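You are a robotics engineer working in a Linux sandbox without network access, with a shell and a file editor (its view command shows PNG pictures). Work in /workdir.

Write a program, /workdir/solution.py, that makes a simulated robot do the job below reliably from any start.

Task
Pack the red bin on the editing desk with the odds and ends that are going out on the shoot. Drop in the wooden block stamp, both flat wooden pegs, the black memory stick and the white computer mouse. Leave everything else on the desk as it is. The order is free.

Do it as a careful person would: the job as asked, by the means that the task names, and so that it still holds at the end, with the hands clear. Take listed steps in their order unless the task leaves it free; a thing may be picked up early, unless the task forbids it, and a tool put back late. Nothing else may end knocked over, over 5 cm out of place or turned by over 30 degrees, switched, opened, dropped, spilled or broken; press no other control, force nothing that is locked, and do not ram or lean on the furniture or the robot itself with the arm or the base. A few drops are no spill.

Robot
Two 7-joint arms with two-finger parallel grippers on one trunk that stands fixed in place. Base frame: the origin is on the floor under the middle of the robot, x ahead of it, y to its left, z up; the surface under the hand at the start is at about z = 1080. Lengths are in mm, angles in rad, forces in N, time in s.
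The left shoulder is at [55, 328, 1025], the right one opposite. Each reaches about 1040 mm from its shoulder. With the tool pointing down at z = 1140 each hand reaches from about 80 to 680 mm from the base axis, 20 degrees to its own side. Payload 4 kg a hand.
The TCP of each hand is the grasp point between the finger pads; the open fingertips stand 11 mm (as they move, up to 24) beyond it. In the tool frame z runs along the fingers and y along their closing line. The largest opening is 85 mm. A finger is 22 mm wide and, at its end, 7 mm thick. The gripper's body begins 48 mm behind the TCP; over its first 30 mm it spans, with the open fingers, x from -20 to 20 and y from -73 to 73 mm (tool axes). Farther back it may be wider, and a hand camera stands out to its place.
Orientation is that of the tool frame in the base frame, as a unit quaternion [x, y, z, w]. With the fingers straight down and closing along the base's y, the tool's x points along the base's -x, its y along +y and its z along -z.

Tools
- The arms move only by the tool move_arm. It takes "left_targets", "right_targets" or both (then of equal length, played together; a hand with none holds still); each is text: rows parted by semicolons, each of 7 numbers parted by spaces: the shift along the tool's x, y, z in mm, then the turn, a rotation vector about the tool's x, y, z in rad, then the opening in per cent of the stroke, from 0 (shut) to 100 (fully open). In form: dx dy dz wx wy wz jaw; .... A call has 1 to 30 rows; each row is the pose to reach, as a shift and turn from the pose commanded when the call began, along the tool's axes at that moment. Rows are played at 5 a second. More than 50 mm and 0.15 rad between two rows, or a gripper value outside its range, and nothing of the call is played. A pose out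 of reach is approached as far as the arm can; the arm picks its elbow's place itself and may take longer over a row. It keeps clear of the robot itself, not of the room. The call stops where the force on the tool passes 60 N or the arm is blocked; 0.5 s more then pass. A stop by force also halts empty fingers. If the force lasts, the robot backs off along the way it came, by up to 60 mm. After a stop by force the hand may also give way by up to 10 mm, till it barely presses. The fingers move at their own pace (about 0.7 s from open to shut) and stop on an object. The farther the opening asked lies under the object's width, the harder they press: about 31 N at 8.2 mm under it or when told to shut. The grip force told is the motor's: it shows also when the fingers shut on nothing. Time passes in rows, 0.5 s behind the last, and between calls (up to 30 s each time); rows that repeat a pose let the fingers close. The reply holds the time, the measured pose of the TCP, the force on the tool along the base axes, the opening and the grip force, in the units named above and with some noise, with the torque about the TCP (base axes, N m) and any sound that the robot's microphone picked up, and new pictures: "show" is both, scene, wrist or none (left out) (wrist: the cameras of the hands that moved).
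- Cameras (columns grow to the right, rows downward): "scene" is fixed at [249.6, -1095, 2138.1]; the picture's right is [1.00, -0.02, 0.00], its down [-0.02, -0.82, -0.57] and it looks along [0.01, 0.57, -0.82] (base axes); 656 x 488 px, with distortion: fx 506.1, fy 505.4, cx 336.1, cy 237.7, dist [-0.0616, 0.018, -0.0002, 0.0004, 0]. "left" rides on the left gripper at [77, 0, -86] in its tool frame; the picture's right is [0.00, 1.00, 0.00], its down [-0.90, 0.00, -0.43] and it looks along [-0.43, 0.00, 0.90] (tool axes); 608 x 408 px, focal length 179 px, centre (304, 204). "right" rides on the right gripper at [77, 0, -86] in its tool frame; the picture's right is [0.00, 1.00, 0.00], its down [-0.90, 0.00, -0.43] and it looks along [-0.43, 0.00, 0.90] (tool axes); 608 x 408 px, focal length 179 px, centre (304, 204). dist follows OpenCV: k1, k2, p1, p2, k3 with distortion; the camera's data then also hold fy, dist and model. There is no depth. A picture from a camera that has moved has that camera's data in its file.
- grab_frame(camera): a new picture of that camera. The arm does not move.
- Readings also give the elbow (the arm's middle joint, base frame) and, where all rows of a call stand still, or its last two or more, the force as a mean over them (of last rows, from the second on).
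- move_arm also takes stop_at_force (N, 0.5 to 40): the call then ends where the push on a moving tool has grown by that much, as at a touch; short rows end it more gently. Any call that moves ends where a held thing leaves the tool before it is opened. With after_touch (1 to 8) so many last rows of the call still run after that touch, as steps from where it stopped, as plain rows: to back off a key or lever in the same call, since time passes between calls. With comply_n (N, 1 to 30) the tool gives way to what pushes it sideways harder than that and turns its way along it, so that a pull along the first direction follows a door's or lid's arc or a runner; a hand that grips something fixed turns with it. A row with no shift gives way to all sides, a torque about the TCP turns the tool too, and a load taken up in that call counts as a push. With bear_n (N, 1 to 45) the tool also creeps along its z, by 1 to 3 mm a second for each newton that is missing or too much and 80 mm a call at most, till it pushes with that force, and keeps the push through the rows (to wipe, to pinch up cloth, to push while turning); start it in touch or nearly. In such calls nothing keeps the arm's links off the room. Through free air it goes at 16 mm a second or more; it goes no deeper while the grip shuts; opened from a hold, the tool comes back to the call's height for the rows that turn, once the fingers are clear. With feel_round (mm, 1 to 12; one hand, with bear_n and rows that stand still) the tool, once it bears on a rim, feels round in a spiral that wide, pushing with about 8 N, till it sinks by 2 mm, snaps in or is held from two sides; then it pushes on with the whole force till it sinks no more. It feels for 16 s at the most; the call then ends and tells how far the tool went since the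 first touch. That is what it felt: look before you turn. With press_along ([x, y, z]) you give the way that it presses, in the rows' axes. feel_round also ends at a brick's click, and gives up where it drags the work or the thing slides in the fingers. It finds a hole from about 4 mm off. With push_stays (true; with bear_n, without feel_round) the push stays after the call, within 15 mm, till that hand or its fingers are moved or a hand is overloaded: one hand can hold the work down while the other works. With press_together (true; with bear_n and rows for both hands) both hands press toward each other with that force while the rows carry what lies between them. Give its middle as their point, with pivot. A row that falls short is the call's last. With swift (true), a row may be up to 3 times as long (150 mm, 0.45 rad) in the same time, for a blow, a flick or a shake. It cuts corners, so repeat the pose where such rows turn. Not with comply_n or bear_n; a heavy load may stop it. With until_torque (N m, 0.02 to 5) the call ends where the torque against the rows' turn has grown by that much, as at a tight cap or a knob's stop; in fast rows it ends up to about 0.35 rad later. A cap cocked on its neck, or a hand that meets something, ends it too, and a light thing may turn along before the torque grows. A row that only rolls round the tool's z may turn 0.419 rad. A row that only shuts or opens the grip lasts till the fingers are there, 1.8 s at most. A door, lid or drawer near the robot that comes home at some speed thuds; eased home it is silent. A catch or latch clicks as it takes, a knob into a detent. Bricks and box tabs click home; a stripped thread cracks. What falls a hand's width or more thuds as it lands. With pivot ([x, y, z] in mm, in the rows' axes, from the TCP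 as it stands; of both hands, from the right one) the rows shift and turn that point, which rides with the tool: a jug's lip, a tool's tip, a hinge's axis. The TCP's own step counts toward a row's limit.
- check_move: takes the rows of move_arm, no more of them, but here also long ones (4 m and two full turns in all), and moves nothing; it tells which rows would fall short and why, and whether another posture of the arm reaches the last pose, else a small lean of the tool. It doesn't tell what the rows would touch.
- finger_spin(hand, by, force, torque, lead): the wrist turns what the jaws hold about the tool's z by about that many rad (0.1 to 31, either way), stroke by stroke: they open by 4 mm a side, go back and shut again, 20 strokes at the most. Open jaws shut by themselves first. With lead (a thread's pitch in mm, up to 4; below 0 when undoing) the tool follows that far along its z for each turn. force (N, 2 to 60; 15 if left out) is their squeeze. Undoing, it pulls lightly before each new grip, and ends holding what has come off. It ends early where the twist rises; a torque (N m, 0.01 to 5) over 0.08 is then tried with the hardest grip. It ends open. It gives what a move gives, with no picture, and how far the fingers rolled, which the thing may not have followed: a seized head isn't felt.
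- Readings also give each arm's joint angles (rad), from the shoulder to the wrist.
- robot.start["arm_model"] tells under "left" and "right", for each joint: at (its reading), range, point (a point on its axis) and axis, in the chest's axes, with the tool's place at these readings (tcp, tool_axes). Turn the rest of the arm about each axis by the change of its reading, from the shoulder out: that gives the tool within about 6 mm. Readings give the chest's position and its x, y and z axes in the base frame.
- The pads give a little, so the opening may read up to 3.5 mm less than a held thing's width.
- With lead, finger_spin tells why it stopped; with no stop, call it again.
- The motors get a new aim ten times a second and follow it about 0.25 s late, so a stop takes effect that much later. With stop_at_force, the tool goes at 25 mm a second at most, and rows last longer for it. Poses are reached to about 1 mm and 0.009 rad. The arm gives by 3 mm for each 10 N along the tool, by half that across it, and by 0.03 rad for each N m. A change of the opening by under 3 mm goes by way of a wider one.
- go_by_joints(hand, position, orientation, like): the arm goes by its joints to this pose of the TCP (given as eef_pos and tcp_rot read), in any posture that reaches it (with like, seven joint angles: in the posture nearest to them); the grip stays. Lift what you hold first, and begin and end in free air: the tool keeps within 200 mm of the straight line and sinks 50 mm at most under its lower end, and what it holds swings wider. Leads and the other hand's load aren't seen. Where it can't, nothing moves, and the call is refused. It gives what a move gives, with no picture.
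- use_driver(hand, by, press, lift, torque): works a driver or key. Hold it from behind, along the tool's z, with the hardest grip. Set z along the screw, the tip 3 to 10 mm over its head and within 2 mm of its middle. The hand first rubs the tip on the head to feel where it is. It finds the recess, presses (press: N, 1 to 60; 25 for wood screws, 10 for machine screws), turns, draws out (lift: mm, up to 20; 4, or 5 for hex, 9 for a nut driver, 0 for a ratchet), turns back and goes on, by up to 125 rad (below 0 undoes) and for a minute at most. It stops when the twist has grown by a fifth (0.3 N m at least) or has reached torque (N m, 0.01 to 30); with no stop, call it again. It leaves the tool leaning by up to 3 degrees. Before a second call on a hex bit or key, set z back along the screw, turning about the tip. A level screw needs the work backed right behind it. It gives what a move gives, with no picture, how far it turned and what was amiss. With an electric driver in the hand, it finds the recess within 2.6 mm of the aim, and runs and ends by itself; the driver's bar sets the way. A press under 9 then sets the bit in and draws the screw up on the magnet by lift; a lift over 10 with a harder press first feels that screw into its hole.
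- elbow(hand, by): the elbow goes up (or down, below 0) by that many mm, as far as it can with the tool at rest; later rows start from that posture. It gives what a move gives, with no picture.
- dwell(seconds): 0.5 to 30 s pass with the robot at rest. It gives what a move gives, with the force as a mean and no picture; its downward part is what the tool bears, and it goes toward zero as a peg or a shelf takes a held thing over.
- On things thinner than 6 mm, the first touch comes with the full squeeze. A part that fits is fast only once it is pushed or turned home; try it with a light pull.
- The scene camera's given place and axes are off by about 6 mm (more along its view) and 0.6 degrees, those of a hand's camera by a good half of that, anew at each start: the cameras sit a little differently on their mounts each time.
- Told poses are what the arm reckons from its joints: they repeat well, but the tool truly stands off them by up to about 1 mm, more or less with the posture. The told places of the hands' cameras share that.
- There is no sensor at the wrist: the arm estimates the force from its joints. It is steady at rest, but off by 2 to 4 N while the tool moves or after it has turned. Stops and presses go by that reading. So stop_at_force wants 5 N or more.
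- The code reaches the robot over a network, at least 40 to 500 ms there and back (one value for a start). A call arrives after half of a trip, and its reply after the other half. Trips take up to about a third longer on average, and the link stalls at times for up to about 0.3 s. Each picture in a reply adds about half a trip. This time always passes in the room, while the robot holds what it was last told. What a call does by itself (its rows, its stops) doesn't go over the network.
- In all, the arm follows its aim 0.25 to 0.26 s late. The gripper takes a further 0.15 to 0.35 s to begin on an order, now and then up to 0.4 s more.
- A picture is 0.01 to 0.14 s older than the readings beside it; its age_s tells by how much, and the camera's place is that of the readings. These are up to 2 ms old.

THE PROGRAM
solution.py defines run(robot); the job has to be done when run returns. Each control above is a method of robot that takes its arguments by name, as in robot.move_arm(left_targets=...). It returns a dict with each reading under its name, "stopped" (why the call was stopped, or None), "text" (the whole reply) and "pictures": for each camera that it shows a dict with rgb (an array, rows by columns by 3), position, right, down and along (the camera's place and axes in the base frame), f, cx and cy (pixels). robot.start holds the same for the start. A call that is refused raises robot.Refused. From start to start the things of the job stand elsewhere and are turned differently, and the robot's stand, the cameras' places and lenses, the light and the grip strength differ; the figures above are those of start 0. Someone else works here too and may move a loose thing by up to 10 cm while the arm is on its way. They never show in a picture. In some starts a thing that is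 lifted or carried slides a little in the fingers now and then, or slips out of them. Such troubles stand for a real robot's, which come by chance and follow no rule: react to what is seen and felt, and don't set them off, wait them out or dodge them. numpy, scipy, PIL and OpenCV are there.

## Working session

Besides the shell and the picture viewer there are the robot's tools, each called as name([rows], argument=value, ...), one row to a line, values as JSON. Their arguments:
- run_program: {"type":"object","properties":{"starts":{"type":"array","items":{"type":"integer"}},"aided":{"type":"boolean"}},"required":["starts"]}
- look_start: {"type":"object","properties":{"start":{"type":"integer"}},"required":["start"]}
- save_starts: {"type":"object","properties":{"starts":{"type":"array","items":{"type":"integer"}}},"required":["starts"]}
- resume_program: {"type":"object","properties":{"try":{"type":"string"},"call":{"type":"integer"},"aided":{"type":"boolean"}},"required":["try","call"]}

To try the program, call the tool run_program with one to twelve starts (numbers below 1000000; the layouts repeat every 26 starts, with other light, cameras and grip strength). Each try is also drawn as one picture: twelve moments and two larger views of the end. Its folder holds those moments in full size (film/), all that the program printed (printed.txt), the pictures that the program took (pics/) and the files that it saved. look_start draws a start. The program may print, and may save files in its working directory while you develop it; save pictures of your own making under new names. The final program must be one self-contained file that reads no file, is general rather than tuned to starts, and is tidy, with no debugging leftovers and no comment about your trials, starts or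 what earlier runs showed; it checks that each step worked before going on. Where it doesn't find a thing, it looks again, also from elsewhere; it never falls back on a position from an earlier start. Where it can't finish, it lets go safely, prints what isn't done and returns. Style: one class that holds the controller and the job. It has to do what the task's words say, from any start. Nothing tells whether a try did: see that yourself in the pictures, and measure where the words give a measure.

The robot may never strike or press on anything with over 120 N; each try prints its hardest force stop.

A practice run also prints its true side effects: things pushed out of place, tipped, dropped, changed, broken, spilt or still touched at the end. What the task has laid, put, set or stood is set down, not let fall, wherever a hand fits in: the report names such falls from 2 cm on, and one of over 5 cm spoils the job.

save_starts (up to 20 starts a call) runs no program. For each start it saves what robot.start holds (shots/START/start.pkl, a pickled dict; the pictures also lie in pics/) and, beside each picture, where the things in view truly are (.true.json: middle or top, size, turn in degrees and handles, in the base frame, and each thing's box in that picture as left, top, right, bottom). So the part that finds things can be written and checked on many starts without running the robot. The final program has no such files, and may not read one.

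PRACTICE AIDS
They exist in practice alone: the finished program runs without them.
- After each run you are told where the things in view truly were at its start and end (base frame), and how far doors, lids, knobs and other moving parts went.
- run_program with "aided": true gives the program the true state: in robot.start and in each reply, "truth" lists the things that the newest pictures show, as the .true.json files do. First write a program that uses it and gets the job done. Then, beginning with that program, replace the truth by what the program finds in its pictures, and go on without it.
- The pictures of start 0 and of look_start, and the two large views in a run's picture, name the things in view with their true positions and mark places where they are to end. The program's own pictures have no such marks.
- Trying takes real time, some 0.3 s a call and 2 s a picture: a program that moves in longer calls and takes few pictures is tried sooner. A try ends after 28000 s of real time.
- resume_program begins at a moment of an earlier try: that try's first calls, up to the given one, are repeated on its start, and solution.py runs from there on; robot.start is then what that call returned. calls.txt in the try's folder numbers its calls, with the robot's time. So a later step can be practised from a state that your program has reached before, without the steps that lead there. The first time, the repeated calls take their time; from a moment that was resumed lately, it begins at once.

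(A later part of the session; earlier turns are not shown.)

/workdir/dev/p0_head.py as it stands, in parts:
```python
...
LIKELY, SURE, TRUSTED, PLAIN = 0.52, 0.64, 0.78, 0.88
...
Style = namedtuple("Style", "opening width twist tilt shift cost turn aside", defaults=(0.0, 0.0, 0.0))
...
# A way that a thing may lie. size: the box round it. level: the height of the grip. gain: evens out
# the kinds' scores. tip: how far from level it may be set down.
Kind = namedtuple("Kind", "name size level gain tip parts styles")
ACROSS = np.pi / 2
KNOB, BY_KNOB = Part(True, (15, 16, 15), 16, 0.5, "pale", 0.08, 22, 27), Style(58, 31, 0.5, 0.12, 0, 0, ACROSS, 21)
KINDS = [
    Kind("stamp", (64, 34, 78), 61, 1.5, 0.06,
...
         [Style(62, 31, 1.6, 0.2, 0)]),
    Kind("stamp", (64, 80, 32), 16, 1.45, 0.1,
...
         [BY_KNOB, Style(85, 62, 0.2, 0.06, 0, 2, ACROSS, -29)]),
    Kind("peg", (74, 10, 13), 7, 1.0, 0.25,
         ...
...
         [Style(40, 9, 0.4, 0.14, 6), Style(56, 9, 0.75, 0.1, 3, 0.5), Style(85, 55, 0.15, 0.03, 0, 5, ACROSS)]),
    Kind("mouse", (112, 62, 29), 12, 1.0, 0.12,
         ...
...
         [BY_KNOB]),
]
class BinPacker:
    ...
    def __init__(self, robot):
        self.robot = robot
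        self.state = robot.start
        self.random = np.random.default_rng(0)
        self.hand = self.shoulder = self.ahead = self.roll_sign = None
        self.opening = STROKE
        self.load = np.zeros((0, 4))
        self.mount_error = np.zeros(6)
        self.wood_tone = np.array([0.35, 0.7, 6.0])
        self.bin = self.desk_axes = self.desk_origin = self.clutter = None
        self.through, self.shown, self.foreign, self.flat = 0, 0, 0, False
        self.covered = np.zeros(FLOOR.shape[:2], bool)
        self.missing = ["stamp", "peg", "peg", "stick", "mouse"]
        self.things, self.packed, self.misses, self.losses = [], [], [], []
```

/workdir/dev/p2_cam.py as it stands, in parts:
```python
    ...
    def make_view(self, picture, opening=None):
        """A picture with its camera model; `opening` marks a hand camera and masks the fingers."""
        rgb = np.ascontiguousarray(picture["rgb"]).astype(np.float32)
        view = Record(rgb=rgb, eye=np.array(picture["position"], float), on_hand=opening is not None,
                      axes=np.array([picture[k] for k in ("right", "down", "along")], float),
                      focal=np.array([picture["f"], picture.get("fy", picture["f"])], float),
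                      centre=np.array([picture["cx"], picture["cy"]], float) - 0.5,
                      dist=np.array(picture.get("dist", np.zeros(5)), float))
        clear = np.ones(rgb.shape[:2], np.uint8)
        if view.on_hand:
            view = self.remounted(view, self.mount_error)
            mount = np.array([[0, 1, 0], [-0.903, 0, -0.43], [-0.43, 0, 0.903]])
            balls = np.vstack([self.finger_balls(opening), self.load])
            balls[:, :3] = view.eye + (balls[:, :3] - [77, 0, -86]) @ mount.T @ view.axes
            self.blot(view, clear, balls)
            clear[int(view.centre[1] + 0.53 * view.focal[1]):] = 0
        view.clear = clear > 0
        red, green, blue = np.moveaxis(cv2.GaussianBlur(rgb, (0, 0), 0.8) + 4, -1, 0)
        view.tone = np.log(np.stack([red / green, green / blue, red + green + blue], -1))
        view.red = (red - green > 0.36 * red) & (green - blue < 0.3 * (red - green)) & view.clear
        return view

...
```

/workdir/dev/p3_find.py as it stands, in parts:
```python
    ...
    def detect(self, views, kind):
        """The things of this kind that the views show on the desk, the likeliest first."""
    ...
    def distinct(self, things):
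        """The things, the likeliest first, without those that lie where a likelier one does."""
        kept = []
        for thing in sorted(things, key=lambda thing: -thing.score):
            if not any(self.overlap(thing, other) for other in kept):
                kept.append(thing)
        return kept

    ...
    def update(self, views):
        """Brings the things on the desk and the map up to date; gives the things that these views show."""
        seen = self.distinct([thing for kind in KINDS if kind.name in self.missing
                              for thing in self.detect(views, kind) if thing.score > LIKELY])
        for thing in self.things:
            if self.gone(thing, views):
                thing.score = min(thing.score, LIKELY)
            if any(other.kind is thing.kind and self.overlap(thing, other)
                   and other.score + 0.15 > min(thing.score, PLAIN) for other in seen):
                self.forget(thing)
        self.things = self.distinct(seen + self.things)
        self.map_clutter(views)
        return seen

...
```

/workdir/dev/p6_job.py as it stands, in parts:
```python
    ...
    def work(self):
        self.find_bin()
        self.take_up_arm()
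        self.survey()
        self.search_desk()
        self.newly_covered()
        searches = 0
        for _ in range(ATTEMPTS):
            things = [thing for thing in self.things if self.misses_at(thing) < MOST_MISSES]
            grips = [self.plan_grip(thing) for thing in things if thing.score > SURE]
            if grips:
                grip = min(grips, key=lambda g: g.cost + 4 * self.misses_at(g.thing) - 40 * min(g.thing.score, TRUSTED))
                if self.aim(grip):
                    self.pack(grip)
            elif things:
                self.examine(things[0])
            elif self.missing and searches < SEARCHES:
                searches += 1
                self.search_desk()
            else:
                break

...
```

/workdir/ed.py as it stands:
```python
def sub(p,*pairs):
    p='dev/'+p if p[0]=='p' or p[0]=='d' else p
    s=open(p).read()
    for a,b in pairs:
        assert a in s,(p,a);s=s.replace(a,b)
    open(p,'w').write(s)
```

```bash
cd /workdir && export OMP_NUM_THREADS=1 && python - <<'E'
from ed import sub
sub('p2_cam.py',("0.53 * view.focal[1]","0.55 * view.focal[1]"))
sub('p0_head.py',("""# the kinds' scores. tip: how far from level it may be set down.
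Kind = namedtuple("Kind", "name size level gain tip parts styles")
""","""# the kinds' scores. tip: how far from level it may be set down. fallen: it lies so only after a fall.
Kind = namedtuple("Kind", "name size level gain tip parts styles fallen", defaults=(False,))
"""),
("2, ACROSS, -29)]),","2, ACROSS, -29)], fallen=True),"),
("[Style(40, 9, 0.4, 0.14, 6), Style(56, 9, 0.75, 0.1, 3, 0.5), Style(85, 55, 0.15, 0.03, 0, 5, ACROSS)]),","[Style(40, 9, 0.4, 0.14, 6), Style(56, 9, 0.75, 0.1, 3, 0.5), Style(85, 55, 0.15, 0.03, 0, 5, ACROSS)],\n         fallen=True),"),
("[BY_KNOB]),","[BY_KNOB], fallen=True),"),
("self.losses = [], [], [], []\n","self.losses = [], [], [], []\n        self.searches = 0\n"))
sub('p3_find.py',("""        seen = self.distinct([thing for kind in KINDS if kind.name in self.missing
                              for thing in self.detect(views, kind) if thing.score > LIKELY])
""","""        upset = self.misses or self.losses or self.searches
        kinds = [kind for kind in KINDS if kind.name in self.missing and (upset or not kind.fallen)]
        seen = self.distinct([thing for kind in kinds for thing in self.detect(views, kind) if thing.score > LIKELY])
"""))
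sub('p6_job.py',("        searches = 0\n",""),("and searches < SEARCHES:\n                searches += 1","and self.searches < SEARCHES:\n                self.searches += 1"))
E
./mk.sh dev/d3.py dev/r1.py; python t_surv.py 020 014 015 016 018 | cut -c1-170 | grep -v "s  false $"; awk 'length>120{print FILENAME": "FNR": "length}' dev/p*.py
```

```text
015_start15 5s  0:0.78@[-340.  217.] false stamp0.60@[-190.   -7.]
015_start16 4s  MISS0@[-479.   78.] false 
016_start65 5s  2:0.82@[-163.   28.] 2:0.78@[343.   1.] false 
018_start27 5s  false stamp0.54@[-161.   -5.]
018_start29 5s  2:0.73@[322.  29.] false 
018_start30 5s  0:0.57@[-422.   25.] false 
018_start32 5s  0:0.81@[-387.   73.] false 
018_start33 6s  2:0.82@[249.  32.] false 
020_start1001 5s  0:0.80@[-412.  136.] 2:0.60@[293.   2.] false peg0.54@[-160.    6.]
020_start1003 5s  false peg0.52@[-524.  446.]
020_start1007 5s  2:0.72@[438.  25.] false 
```

```bash
cd /workdir && cat sol.py | sed -n 1,420p
```

```text
"""Packs the stamp, both pegs, the black memory stick and the mouse into the red bin.

Lengths are in mm and places in the base frame. A hand pose is six numbers: the TCP,
the lean of the tool from straight down (a level rotation vector) and its spin.
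"""
import itertools
from collections import Counter, namedtuple
from types import SimpleNamespace as Record

import cv2
import numpy as np
from scipy import ndimage, optimize
from scipy.spatial.transform import Rotation

DESK = 1080.0
SHELF_DEPTH, LOW_STRIP = 470.0, 130.0
BIN_HALF, BIN_HEIGHT, BIN_WALL, BIN_FLOOR, BIN_CORNER, BIN_TAPER = 150.0, 140.0, 7.0, 4.0, 8.0, 3.5
UPPER_ARM, FOREARM, HAND, ELBOW_DRIFT = 421.0, 314.5, 309.5, 40.0
STROKE, REACH = 85.0, 920.0
MOST_LEAN, MOST_ROLL = 1.0, 2.7
MARGIN, HOVER, LAST_STEP, TIP_GAP = 28.0, 90.0, 16.0, 1.5
PADS = 12
LIKELY, SURE, TRUSTED, PLAIN = 0.52, 0.64, 0.78, 0.88
ATTEMPTS, SEARCHES, MOST_MISSES = 50, 4, 6
UP = np.array([0.0, 0.0, 1.0])

# In the desk's axes (along its front edge from the bin, and into it): where to look from, and what to map.
STATIONS = [(400, 70), (230, 90), (210, 230), (0, 170), (-210, 200), (-350, 190), (-450, 70), (-240, 50)]
MAP_LOW, MAP_HIGH, MAP_STEP = np.array([-900, -20]), np.array([800, 560]), 10

# The cells of the bin's floor, in its own axes.
FLOOR_STEP = 2
FLOOR = np.moveaxis(np.mgrid[-136:137:FLOOR_STEP, -136:137:FLOOR_STEP], 0, -1)

# A way to grip. opening: that of the jaws coming in. width: that of the thing between them. twist, tilt,
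# shift: how far the grip may stray from square, level and centred. turn: the hand's yaw from the thing's.
# aside: the grip's place on the thing's y axis.
Style = namedtuple("Style", "opening width twist tilt shift cost turn aside", defaults=(0.0, 0.0, 0.0))

# What is matched in pictures. half: its half axes. level: the height of a round part's middle or a box's top.
# edge: how much its edges count beside its colour. colour, step: the map that shows it and its contrast there.
# aside: its place on the y axis. neck: the length of the neck that it runs out into. rake: its lean toward y.
Part = namedtuple("Part", "round half level edge colour step aside neck rake", defaults=(0.0, 0.0, 0.0))

# A way that a thing may lie. size: the box round it. level: the height of the grip. gain: evens out
# the kinds' scores. tip: how far from level it may be set down. fallen: it lies so only after a fall.
Kind = namedtuple("Kind", "name size level gain tip parts styles fallen", defaults=(False,))
ACROSS = np.pi / 2
KNOB, BY_KNOB = Part(True, (15, 16, 15), 16, 0.5, "pale", 0.08, 22, 27), Style(58, 31, 0.5, 0.12, 0, 0, ACROSS, 21)
KINDS = [
    Kind("stamp", (64, 34, 78), 61, 1.5, 0.06,
         [Part(True, (15.5, 15.5, 16), 61, 1.0, "pale", 0.1), Part(False, (31, 16, 7), 17, 0.75, "pale", 0.1)],
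         [Style(62, 31, 1.6, 0.2, 0)]),
    Kind("stamp", (64, 80, 32), 16, 1.45, 0.1,
         [Part(False, (31, 2.5, 16), 32, 0.0, "rubber", 0.2, -37), KNOB],
         [BY_KNOB, Style(85, 62, 0.2, 0.06, 0, 2, ACROSS, -29)], fallen=True),
    Kind("peg", (74, 10, 13), 7, 1.0, 0.25,
         [Part(False, (37, 4.6, 4), 11, 0.55, "pale", 0.15)],
         [Style(40, 10, 0.4, 0.14, 18), Style(56, 10, 0.8, 0.1, 8, 0.5), Style(85, 74, 0.05, 0.04, 0, 8, ACROSS)]),
    Kind("stick", (68, 18, 9), 4, 1.05, 0.25,
         [Part(False, (19.5, 8.5, 4), 8, 0.55, "dark", 0.3)],
         [Style(46, 18, 0.4, 0.08, 6), Style(62, 18, 0.75, 0.06, 3, 0.5), Style(85, 55, 0.15, 0.03, 0, 5, ACROSS)]),
    Kind("stick", (68, 9, 18), 9, 0.9, 0.25,
         [Part(False, (19.5, 4.3, 8.5), 17.5, 0.55, "dark", 0.3)],
         [Style(40, 9, 0.4, 0.14, 6), Style(56, 9, 0.75, 0.1, 3, 0.5), Style(85, 55, 0.15, 0.03, 0, 5, ACROSS)],
         fallen=True),
    Kind("mouse", (112, 62, 29), 12, 1.0, 0.12,
         [Part(True, (56, 31, 15), 12, 0.55, "white", 0.25)],
         [Style(85, 60, 0.25, 0.08, 4)]),
    Kind("stamp", (34, 92, 64), 16, 1.3, 0.06,
         [Part(False, (15, 2.5, 29), 63, 0.0, "rubber", 0.2, -25, rake=0.33), KNOB],
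         [BY_KNOB], fallen=True),
]


class BinPacker:
    """The controller of one arm, its sight and the job."""

    def __init__(self, robot):
        self.robot = robot
        self.state = robot.start
        self.random = np.random.default_rng(0)
        self.hand = self.shoulder = self.ahead = self.roll_sign = None
        self.opening = STROKE
        self.load = np.zeros((0, 4))
        self.mount_error = np.zeros(6)
        self.wood_tone = np.array([0.35, 0.7, 6.0])
        self.bin = self.desk_axes = self.desk_origin = self.clutter = None
        self.through, self.shown, self.foreign, self.flat = 0, 0, 0, False
        self.covered = np.zeros(FLOOR.shape[:2], bool)
        self.missing = ["stamp", "peg", "peg", "stick", "mouse"]
        self.things, self.packed, self.misses, self.losses = [], [], [], []
        self.searches = 0

    # ------------------------------------------------------------------ geometry

    @staticmethod
    def unit(vectors):
        return vectors / np.maximum(np.linalg.norm(vectors, axis=-1, keepdims=True), 1e-9)

    @staticmethod
    def flat_axes(yaw):
        """Rows: the level direction of this yaw, and the one to its left."""
        return np.array([[np.cos(yaw), np.sin(yaw)], [-np.sin(yaw), np.cos(yaw)]])

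    @staticmethod
    def at_height(places, height):
        places = np.asarray(places, float)
        return np.concatenate([places, np.broadcast_to(height, places.shape[:-1])[..., None]], -1)

    @staticmethod
    def tool_axes(poses):
        """The tool's axes (columns) at these poses."""
        flat = poses.reshape(-1, 6)
        lean = Rotation.from_rotvec(flat[:, 3:6] * [1, 1, 0])
        spin = Rotation.from_rotvec(flat[:, 3:6] * [0, 0, 1])
        return ((lean * spin).as_matrix() * [1, -1, -1]).reshape(poses.shape[:-1] + (3, 3))

    def lean_of(self, direction):
        """The lean that turns the tool from straight down into this direction."""
        angle = np.arccos(np.clip(-direction[..., 2:], -1, 1))
        return self.unit(np.cross(-UP, direction))[..., :2] * angle

    def poses_of(self, axes, rough):
        """The poses at the origin that have these tool axes, their spins within half a turn of `rough`."""
        lean = self.lean_of(axes[..., 2])
        side = Rotation.from_rotvec(self.at_height(-lean, 0)).apply(np.array(axes[..., 0]))
        spin = rough + self.wrap(np.arctan2(side[..., 1], side[..., 0]) - rough)
        return np.concatenate([0 * side, self.at_height(lean, spin)], -1)

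    @staticmethod
    def tip_length(opening):
        """How far the fingertips stand beyond the TCP."""
        return np.interp(opening, [0, 26, 43, 60, 85], [24.0, 23.5, 22.0, 18.5, 11.0])

    def finger_balls(self, opening):
        """Balls (x, y, z, radius in tool axes) that cover the fingers; the pads come first."""
        tip, half, part = self.tip_length(opening), opening / 2, opening / STROKE
        pads = [(x, half + 4, tip - back, 4.0) for back in (4, 13) for x in (-7, 0, 7)]
        pads += [(x, half + 6, tip - back, 6.5) for back in (23, 34) for x in (-5, 5)]
        outer = np.linspace((half + 22, tip - 47), (55 + 8 * part, -63 - 24 * part), 5)
        inner = np.linspace((half + 6, tip - 45), (13, -76), 4)
        links = [(x, y, z, 9.5) for y, z in outer for x in (-6, 6)]
        links += [(x, y, z, 8.5) for y, z in inner for x in (-11, 0, 11)]
        one = np.array(pads + links)
        return np.stack([one, one * [1, -1, 1, 1]], 1).reshape(-1, 4)

    def hand_balls(self, opening):
        """Balls that cover the fingers, the gripper's body, the cameras and the wrist."""
        body = [(0, 0, -68, 22), (0, -20, -80, 23), (0, 20, -80, 23)]
        body += [(0, 0, -back, 40) for back in range(115, 290, 28)] + [(0, 0, -HAND, 56)]
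        body += [(-42, y, z, 15) for y in (-6, 6) for z in (-95, -112)]
        body += [(82, 0, -99, 22), (52, 0, -112, 12)] + [(60, y, -157, 26) for y in (-24, 0, 24)]
        return np.vstack([self.finger_balls(opening), body])

    # ------------------------------------------------------------------ pictures

    def make_view(self, picture, opening=None):
        """A picture with its camera model; `opening` marks a hand camera and masks the fingers."""
        rgb = np.ascontiguousarray(picture["rgb"]).astype(np.float32)
        view = Record(rgb=rgb, eye=np.array(picture["position"], float), on_hand=opening is not None,
                      axes=np.array([picture[k] for k in ("right", "down", "along")], float),
                      focal=np.array([picture["f"], picture.get("fy", picture["f"])], float),
                      centre=np.array([picture["cx"], picture["cy"]], float) - 0.5,
                      dist=np.array(picture.get("dist", np.zeros(5)), float))
        clear = np.ones(rgb.shape[:2], np.uint8)
        if view.on_hand:
            view = self.remounted(view, self.mount_error)
            mount = np.array([[0, 1, 0], [-0.903, 0, -0.43], [-0.43, 0, 0.903]])
            balls = np.vstack([self.finger_balls(opening), self.load])
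            balls[:, :3] = view.eye + (balls[:, :3] - [77, 0, -86]) @ mount.T @ view.axes
            self.blot(view, clear, balls)
            clear[int(view.centre[1] + 0.55 * view.focal[1]):] = 0
        view.clear = clear > 0
        red, green, blue = np.moveaxis(cv2.GaussianBlur(rgb, (0, 0), 0.8) + 4, -1, 0)
        view.tone = np.log(np.stack([red / green, green / blue, red + green + blue], -1))
        view.red = (red - green > 0.36 * red) & (green - blue < 0.3 * (red - green)) & view.clear
        return view

    def blot(self, view, mask, balls):
        """Clears the mask where these balls (x, y, z, radius) cover the picture."""
        for *middle, radius in balls:
            seen = view.axes @ (middle - view.eye)
            if seen[2] > 0.3 * np.linalg.norm(seen):
                pixel = view.centre + view.focal * seen[:2] / seen[2]
                size = view.focal[0] * (radius + 4) * np.linalg.norm(seen) / seen[2] ** 2
                cv2.circle(mask, tuple(int(v) for v in pixel), int(size), 0, -1)

    @staticmethod
    def remounted(view, error):
        """The view with its camera shifted (mm) and turned (mrad) in its own axes."""
        turn = Rotation.from_rotvec(error[3:] / 1000).as_matrix()
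        return Record(**{**vars(view), "eye": view.eye + error[:3] @ view.axes, "axes": turn @ view.axes})

    @staticmethod
    def project(view, points):
        """Pixels of points in the base frame; far outside for points that the camera can't see."""
        seen = (points - view.eye) @ view.axes.T
        ideal = seen[..., :2] / np.maximum(seen[..., 2:], 1e-3)
        square = np.minimum((ideal ** 2).sum(-1, keepdims=True), 2.0)
        pixels = ideal * (1 + view.dist[0] * square + view.dist[1] * square ** 2) * view.focal
        return np.where(seen[..., 2:] > 1, np.clip(pixels + view.centre, -9, 9999), -9)

    @staticmethod
    def back_project(view, pixels, height):
        """Where the rays through these pixels meet the level plane at this height."""
        bent = ideal = (np.asarray(pixels, float) - view.centre) / view.focal
        for _ in range(3):
            square = (ideal ** 2).sum(-1, keepdims=True)
            ideal = bent / (1 + view.dist[0] * square + view.dist[1] * square ** 2)
        rays = ideal @ view.axes[:2] + view.axes[2]
        slope = rays[..., :2] / np.minimum(rays[..., 2:], -1e-3)
        return view.eye[:2] + slope * (np.asarray(height, float)[..., None] - view.eye[2])

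    def sample(self, view, image, points):
        """The image's values at the pixels of these points, 0 outside the picture."""
        pixels = self.project(view, points).astype(np.float32)
        count = pixels.size // 2
        table = np.resize(pixels, (-(-count // 1024), 1024, 2))
        values = cv2.remap(np.asarray(image, np.float32), table, None, cv2.INTER_LINEAR)
        return values.reshape((-1,) + image.shape[2:])[:count].reshape(points.shape[:-1] + image.shape[2:])

    # ------------------------------------------------------------------ the bin and the desk

    def bin_outline(self, places, pose):
        """Level distance of places from the bin's outer wall, below 0 inside."""
        beyond = np.abs((places - pose[:2]) @ self.flat_axes(pose[2]).T) - (BIN_HALF - BIN_CORNER)
        outside = np.linalg.norm(np.maximum(beyond, 0), axis=-1)
        return outside + np.minimum(beyond.max(-1), 0) - BIN_CORNER

    def fit_bin(self, views):
        """The pose (x, y, yaw) whose box best explains the outline of the red area, or None."""
        rays, middles = [], []
        heights = DESK + np.linspace(2, BIN_HEIGHT - 2.5, 18)
        for view in views:
            mask = cv2.morphologyEx(view.red.astype(np.uint8), cv2.MORPH_OPEN, np.ones((3, 3)))
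            count, labels, stats, _ = cv2.connectedComponentsWithStats(mask)
            if count < 2 or stats[1:, 4].max() < 1500:
                continue
            parts = np.flatnonzero(stats[:, 4] > 0.15 * stats[1:, 4].max())[1:]
            mask = ndimage.binary_fill_holes(np.isin(labels, parts))
            rim = mask & ~ndimage.binary_erosion(mask) & ndimage.binary_erosion(view.clear, iterations=3)
            pixels = np.argwhere(rim)[:, ::-1]
            rays.append(self.back_project(view, pixels[::1 + len(pixels) // 200, None], heights))
            inner = self.back_project(view, np.argwhere(mask)[::50, ::-1], DESK + BIN_HEIGHT / 2)
            middles.append(np.median(inner, 0))
        if sum(len(part) for part in rays) < 40:
            return None
        rays = np.concatenate(rays)

        def misses(pose):
            return (self.bin_outline(rays, pose) + np.linspace(BIN_TAPER, 0.8, len(heights))).min(1)

        def cost(pose, scale):
            miss = misses(pose) / scale
            moved = 0 if self.bin is None else np.linalg.norm(pose[:2] - self.bin[:2])
            return (np.mean(np.where(miss > 0, np.log1p(miss ** 2), miss ** 2 / (1 + miss ** 2)))
                    + 0.005 * np.log1p((moved / 10) ** 2) * 30 / scale)

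        guesses = [(*np.median(middles, 0), yaw) for yaw in (0, 0.5, 1.0)]
        fits = []
        for pose in guesses + ([] if self.bin is None else [self.bin]):
            for scale in (30, 8, 2.5):
                corners = np.vstack([np.zeros(3), np.diag([1, 1, 0.006])]) * scale + pose
                found = optimize.minimize(cost, pose, (scale,), "Nelder-Mead",
                                          options=dict(initial_simplex=corners, xatol=0.1, fatol=1e-4))
                pose = found.x
            fits.append((found.fun, tuple(pose)))
        pose = np.array(min(fits)[1])
        if self.bin is not None:
            pose[2] = self.bin[2] + self.wrap(4 * (pose[2] - self.bin[2])) / 4
        return pose if np.mean(np.abs(misses(pose)) < 6) > 0.25 else None

    def mark_colours(self, view):
        """Adds colour maps that are relative to the desk's wood, as this view shows it round the bin."""
        ground = self.at_height(self.bin[:2] + np.mgrid[-520:520:8, -520:520:8].reshape(2, -1).T, DESK)
        tone = self.sample(view, view.tone, ground)[self.sample(view, view.clear & ~view.red, ground) > 0.99]
        warm = tone[(tone[:, 0] > 0.12) & (tone[:, 0] < 0.7) & (tone[:, 1] > 0.35)]
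        if len(warm) > 150:
            self.wood_tone = np.median(warm[warm[:, 1] >= np.percentile(warm[:, 1], 30)], 0)
        usual = self.wood_tone
        off = view.tone - usual
        redness = off[..., 0] - 0.3 * off[..., 1]
        view.wood = ((np.abs(redness) < 0.12) & (off[..., 1] > -0.3 * usual[1]) & (off[..., 1] < 0.45)
                     & (off[..., 2] > -0.9) & view.clear)
        wood = np.exp([usual[0], 0, -usual[1]])
        wood *= np.exp(usual[2]) / wood.sum()
        red, green, blue = np.moveaxis(cv2.GaussianBlur(view.rgb, (0, 0), 0.6) + 4, -1, 0)
        warmth = (red - blue) / (wood[0] - wood[2])
        vivid = warmth * wood[0] / red
        faded = np.clip((0.52 - vivid) / 0.2, 0, 1)
        hue = (red - green) / np.maximum(red - blue, 1) - (wood[0] - wood[1]) / (wood[0] - wood[2])
        lit = view.wood | (vivid > 0.6) & (vivid < 1) & (np.abs(hue) < 0.09) & (off[..., 2] > -0.3) & view.clear
        near = cv2.blur(np.dstack([red * lit, lit]), (41, 41))
        shade = red * (near[..., 1] + 0.05) / (near[..., 0] + 0.05 * wood[0])
        maps = dict(pale=(np.maximum(np.log(green / wood[1]) - 0.9 * faded, -1.0),
                          (faded < 0.5) & (off[..., 0] < 0.2) & (off[..., 1] < 0.25) & (off[..., 2] > -0.45)),
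                    dark=(-np.minimum(shade, 0.9), (shade < 0.6) & (warmth < 0.3) & (view.tone[..., 0] > -0.16)),
                    white=(np.minimum(blue / wood[0], 1.0), (blue > 0.55 * wood[0]) & (faded > 0.5)),
                    rubber=(np.clip(redness, 0, 0.6), redness > 0.16))
        mat = (off[..., 2] < -0.45) & (warmth < 0.2)
        pixels = np.dstack(np.meshgrid(*(np.arange(1.5, size, 4) for size in red.shape[::-1])))[:, :, None]
        rays = self.back_project(view, pixels, DESK + np.linspace(0, BIN_HEIGHT, 8))
        beside = cv2.resize(self.bin_outline(rays, self.bin).min(-1), red.shape[::-1])
        over_bin = self.bin_outline(view.eye[:2], self.bin) < -BIN_WALL
        box = view.red & (beside < 6) | (beside < 0) & (faded > 0.5) & ~over_bin
        view.desk = view.clear & (beside > 8)
        view.bare = view.wood & (off[..., 2] > -0.5) & (off[..., 1] < 0.2)
        view.foreign = (off[..., 2] < -0.65) | (faded > 0.5) | (off[..., 1] > 0.3)
        view.maps = {name: np.dstack([*pair, view.clear, box, lit | mat & (name != "dark")])
                     .astype(np.float32) for name, pair in maps.items()}
        view.edges = dict.fromkeys(maps, self.edge_map(view, 0.3 * green + 0.7 * blue))
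        view.edges["dark"] = self.edge_map(view, red)

    @staticmethod
    def edge_map(view, channel):
        """For each pixel, a vector at twice the angle of the gradient, near 1 long at a clear edge."""
        light = np.log(channel + 8)
        square = (cv2.Scharr(light, -1, 1, 0) + 1j * cv2.Scharr(light, -1, 0, 1)) ** 2
        grain = np.percentile(np.abs(square)[view.clear], 33)
        tensor = cv2.GaussianBlur(np.dstack([square.real, square.imag, np.abs(square)]), (0, 0), 0.9)
        return tensor[..., :2] / (tensor[..., 2:] + 3 * grain + 0.5)

    def find_desk_edge(self, views):
        """Sets the desk's axes (along it, into it) and its origin on the front edge before the bin."""
        toward = np.arctan2(*(self.bin[:2] - self.shoulder[:2])[::-1])
        places = self.bin[:2] + np.mgrid[-700:700:4, -700:700:4].reshape(2, -1).T
        ground = self.at_height(places, DESK)
        wood = sum(self.sample(view, view.wood, ground) for view in views)
        seen = sum(self.sample(view, view.clear & ~view.red, ground) for view in views)
        places, share = places[seen > 0.5] - self.bin[:2], wood[seen > 0.5] / seen[seen > 0.5]
        lines = []
        for yaw in toward + np.radians(np.arange(-70, 70, 0.5)):
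            depth = places @ self.flat_axes(yaw)[0]
            rows = np.histogram(depth, np.arange(-480, -40, 4), weights=share - 0.5)[0]
            step = np.convolve(rows, [1] * 8 + [-1] * 8, "valid")
            lines.append((step.max(), yaw, 4 * step.argmax() - 448))
        _, facing, offset = max(lines)
        self.desk_axes = self.flat_axes(facing - np.pi / 2)
        self.desk_origin = self.bin[:2] + offset * self.desk_axes[1]

    def on_desk(self, places):
        return (places[..., :2] - self.desk_origin) @ self.desk_axes.T

    def from_desk(self, places):
        return np.asarray(places, float) @ self.desk_axes + self.desk_origin

    def desk_grid(self, low, high, step):
        """The places of a grid in the desk's axes: its rows go into the desk, its columns along it."""
        along, deep = np.meshgrid(np.arange(low[0], high[0], step), np.arange(low[1], high[1], step))
        return self.from_desk(np.stack([along, deep], -1))

    def calibrate(self, views):
        """Finds how the hand camera truly sits, from marks on the desk that several views share."""
        step, low = 1.5, np.array([-700, 10])
        ground = self.at_height(self.desk_grid(low, (750, 520), step), DESK)
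        maps, pairs = [], []
        for view in views:
            light = self.sample(view, view.tone[..., 2], ground)
            usable = self.sample(view, view.clear & ~view.red, ground) > 0.99
            usable &= np.linalg.norm(ground[..., :2] - view.eye[:2], axis=-1) < 1.3 * (view.eye[2] - DESK)
            detail = 128 + 120 * np.tanh(4 * (light - cv2.GaussianBlur(light, (0, 0), 5)))
            maps.append((view, detail.astype(np.uint8), cv2.erode(usable.astype(np.uint8), np.ones((21, 21)))))
        for (one, first, usable), (other, second, also) in itertools.combinations(maps, 2):
            marks = cv2.goodFeaturesToTrack(first, 120, 0.01, 10, mask=usable & also, blockSize=9)
            if marks is None:
                continue
            moved = cv2.calcOpticalFlowPyrLK(first, second, marks, None, winSize=(21, 21), maxLevel=1)[0]
            back = cv2.calcOpticalFlowPyrLK(second, first, moved, None, winSize=(21, 21), maxLevel=1)[0]
            good = (np.linalg.norm(back - marks, axis=-1) < 0.3) & (np.linalg.norm(moved - marks, axis=-1) < 10)
            ends = [self.at_height(self.from_desk(low + step * cells[good]), DESK) for cells in (marks, moved)]
            pairs.append((one, self.project(one, ends[0]), other, self.project(other, ends[1])))

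        def misses(error):
            parts = []
            for one, here, other, there in pairs:
                one, other = self.remounted(one, error), self.remounted(other, error)
                place = self.back_project(one, here, DESK)
                miss = place - self.back_project(other, there, DESK)
                parallax = self.unit((one.eye[:2] - place) / (one.eye[2] - DESK)
                                     - (other.eye[:2] - place) / (other.eye[2] - DESK))
                parts += [0.6 * (miss * parallax).sum(-1), (miss * parallax[:, ::-1] * [1, -1]).sum(-1)]
            return np.concatenate(parts + [np.zeros(1)])

        error = np.zeros(6)
        for scale in (3.0, 1.0, 0.4):
            error = optimize.minimize(
                lambda e: np.log1p((misses(e) / scale) ** 2).sum() + 2 * ((e / [3, 3, 3, 6, 6, 6]) ** 2).sum(),
                error, method="BFGS", options=dict(gtol=0.05, maxiter=25)).x
        self.mount_error = self.mount_error + error
        return [self.remounted(view, error) for view in views]

    # ------------------------------------------------------------------ the things

    @staticmethod
    def outline(part, slope, height):
        """Points (complex, in the part's axes) on its outline as seen along `slope` from `height` above,
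        just within it on its upper side, and their normals. They come in four groups: each end and each side."""
        a, b, c = part.half
        if part.round:
            normals = np.exp(1j * np.pi / 12 * (np.arange(24) - 2.5))
            down = np.clip(-1.4 * normals.imag - 0.4, 0, 1) * (part.neck > 0)
            normals = np.where(down > 0, 0.96 * np.sign(normals.real) - 0.27j, normals)
            rise = c * (normals * slope.conj()).real
            points = a * a * normals.real + 1j * b * b * normals.imag + c * rise * slope
            points *= (1 - 0.52 * down) / np.sqrt((a * normals.real) ** 2 + (b * normals.imag) ** 2 + rise ** 2)
            return points - 1j * part.neck * down, 0.65 * points - 1j * part.neck * down, normals
        spread = np.linspace(-1, 1, 6)
        points = np.concatenate([a + 0.3j * b * spread, 0.85 * a * spread + 1j * b])
        points, normals = np.concatenate([points, -points]), np.repeat([1, 1j, -1, -1j], 6)
        foot = -2 * c * (slope + points / height + 1j * part.rake) * height / (height + 2 * c)
        return points + foot * ((normals * foot.conj()).real > 0), points, normals

    def match(self, view, part, poses):
        """How well (up to 1) the view shows the part at poses (x, y, yaw); nan where it is hidden."""
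        middle, turn = poses[:, :1] + 1j * poses[:, 1:2], np.exp(1j * poses[:, 2:])
        height = view.eye[2] - DESK - part.level
        slope = (middle - complex(*view.eye[:2])) / height
        outer, inner, normals = self.outline(part, slope / turn, height)
        gap = np.clip(1.7 * height * np.hypot(np.abs(slope), 1) / view.focal[0], 2.2, 4.2)
```

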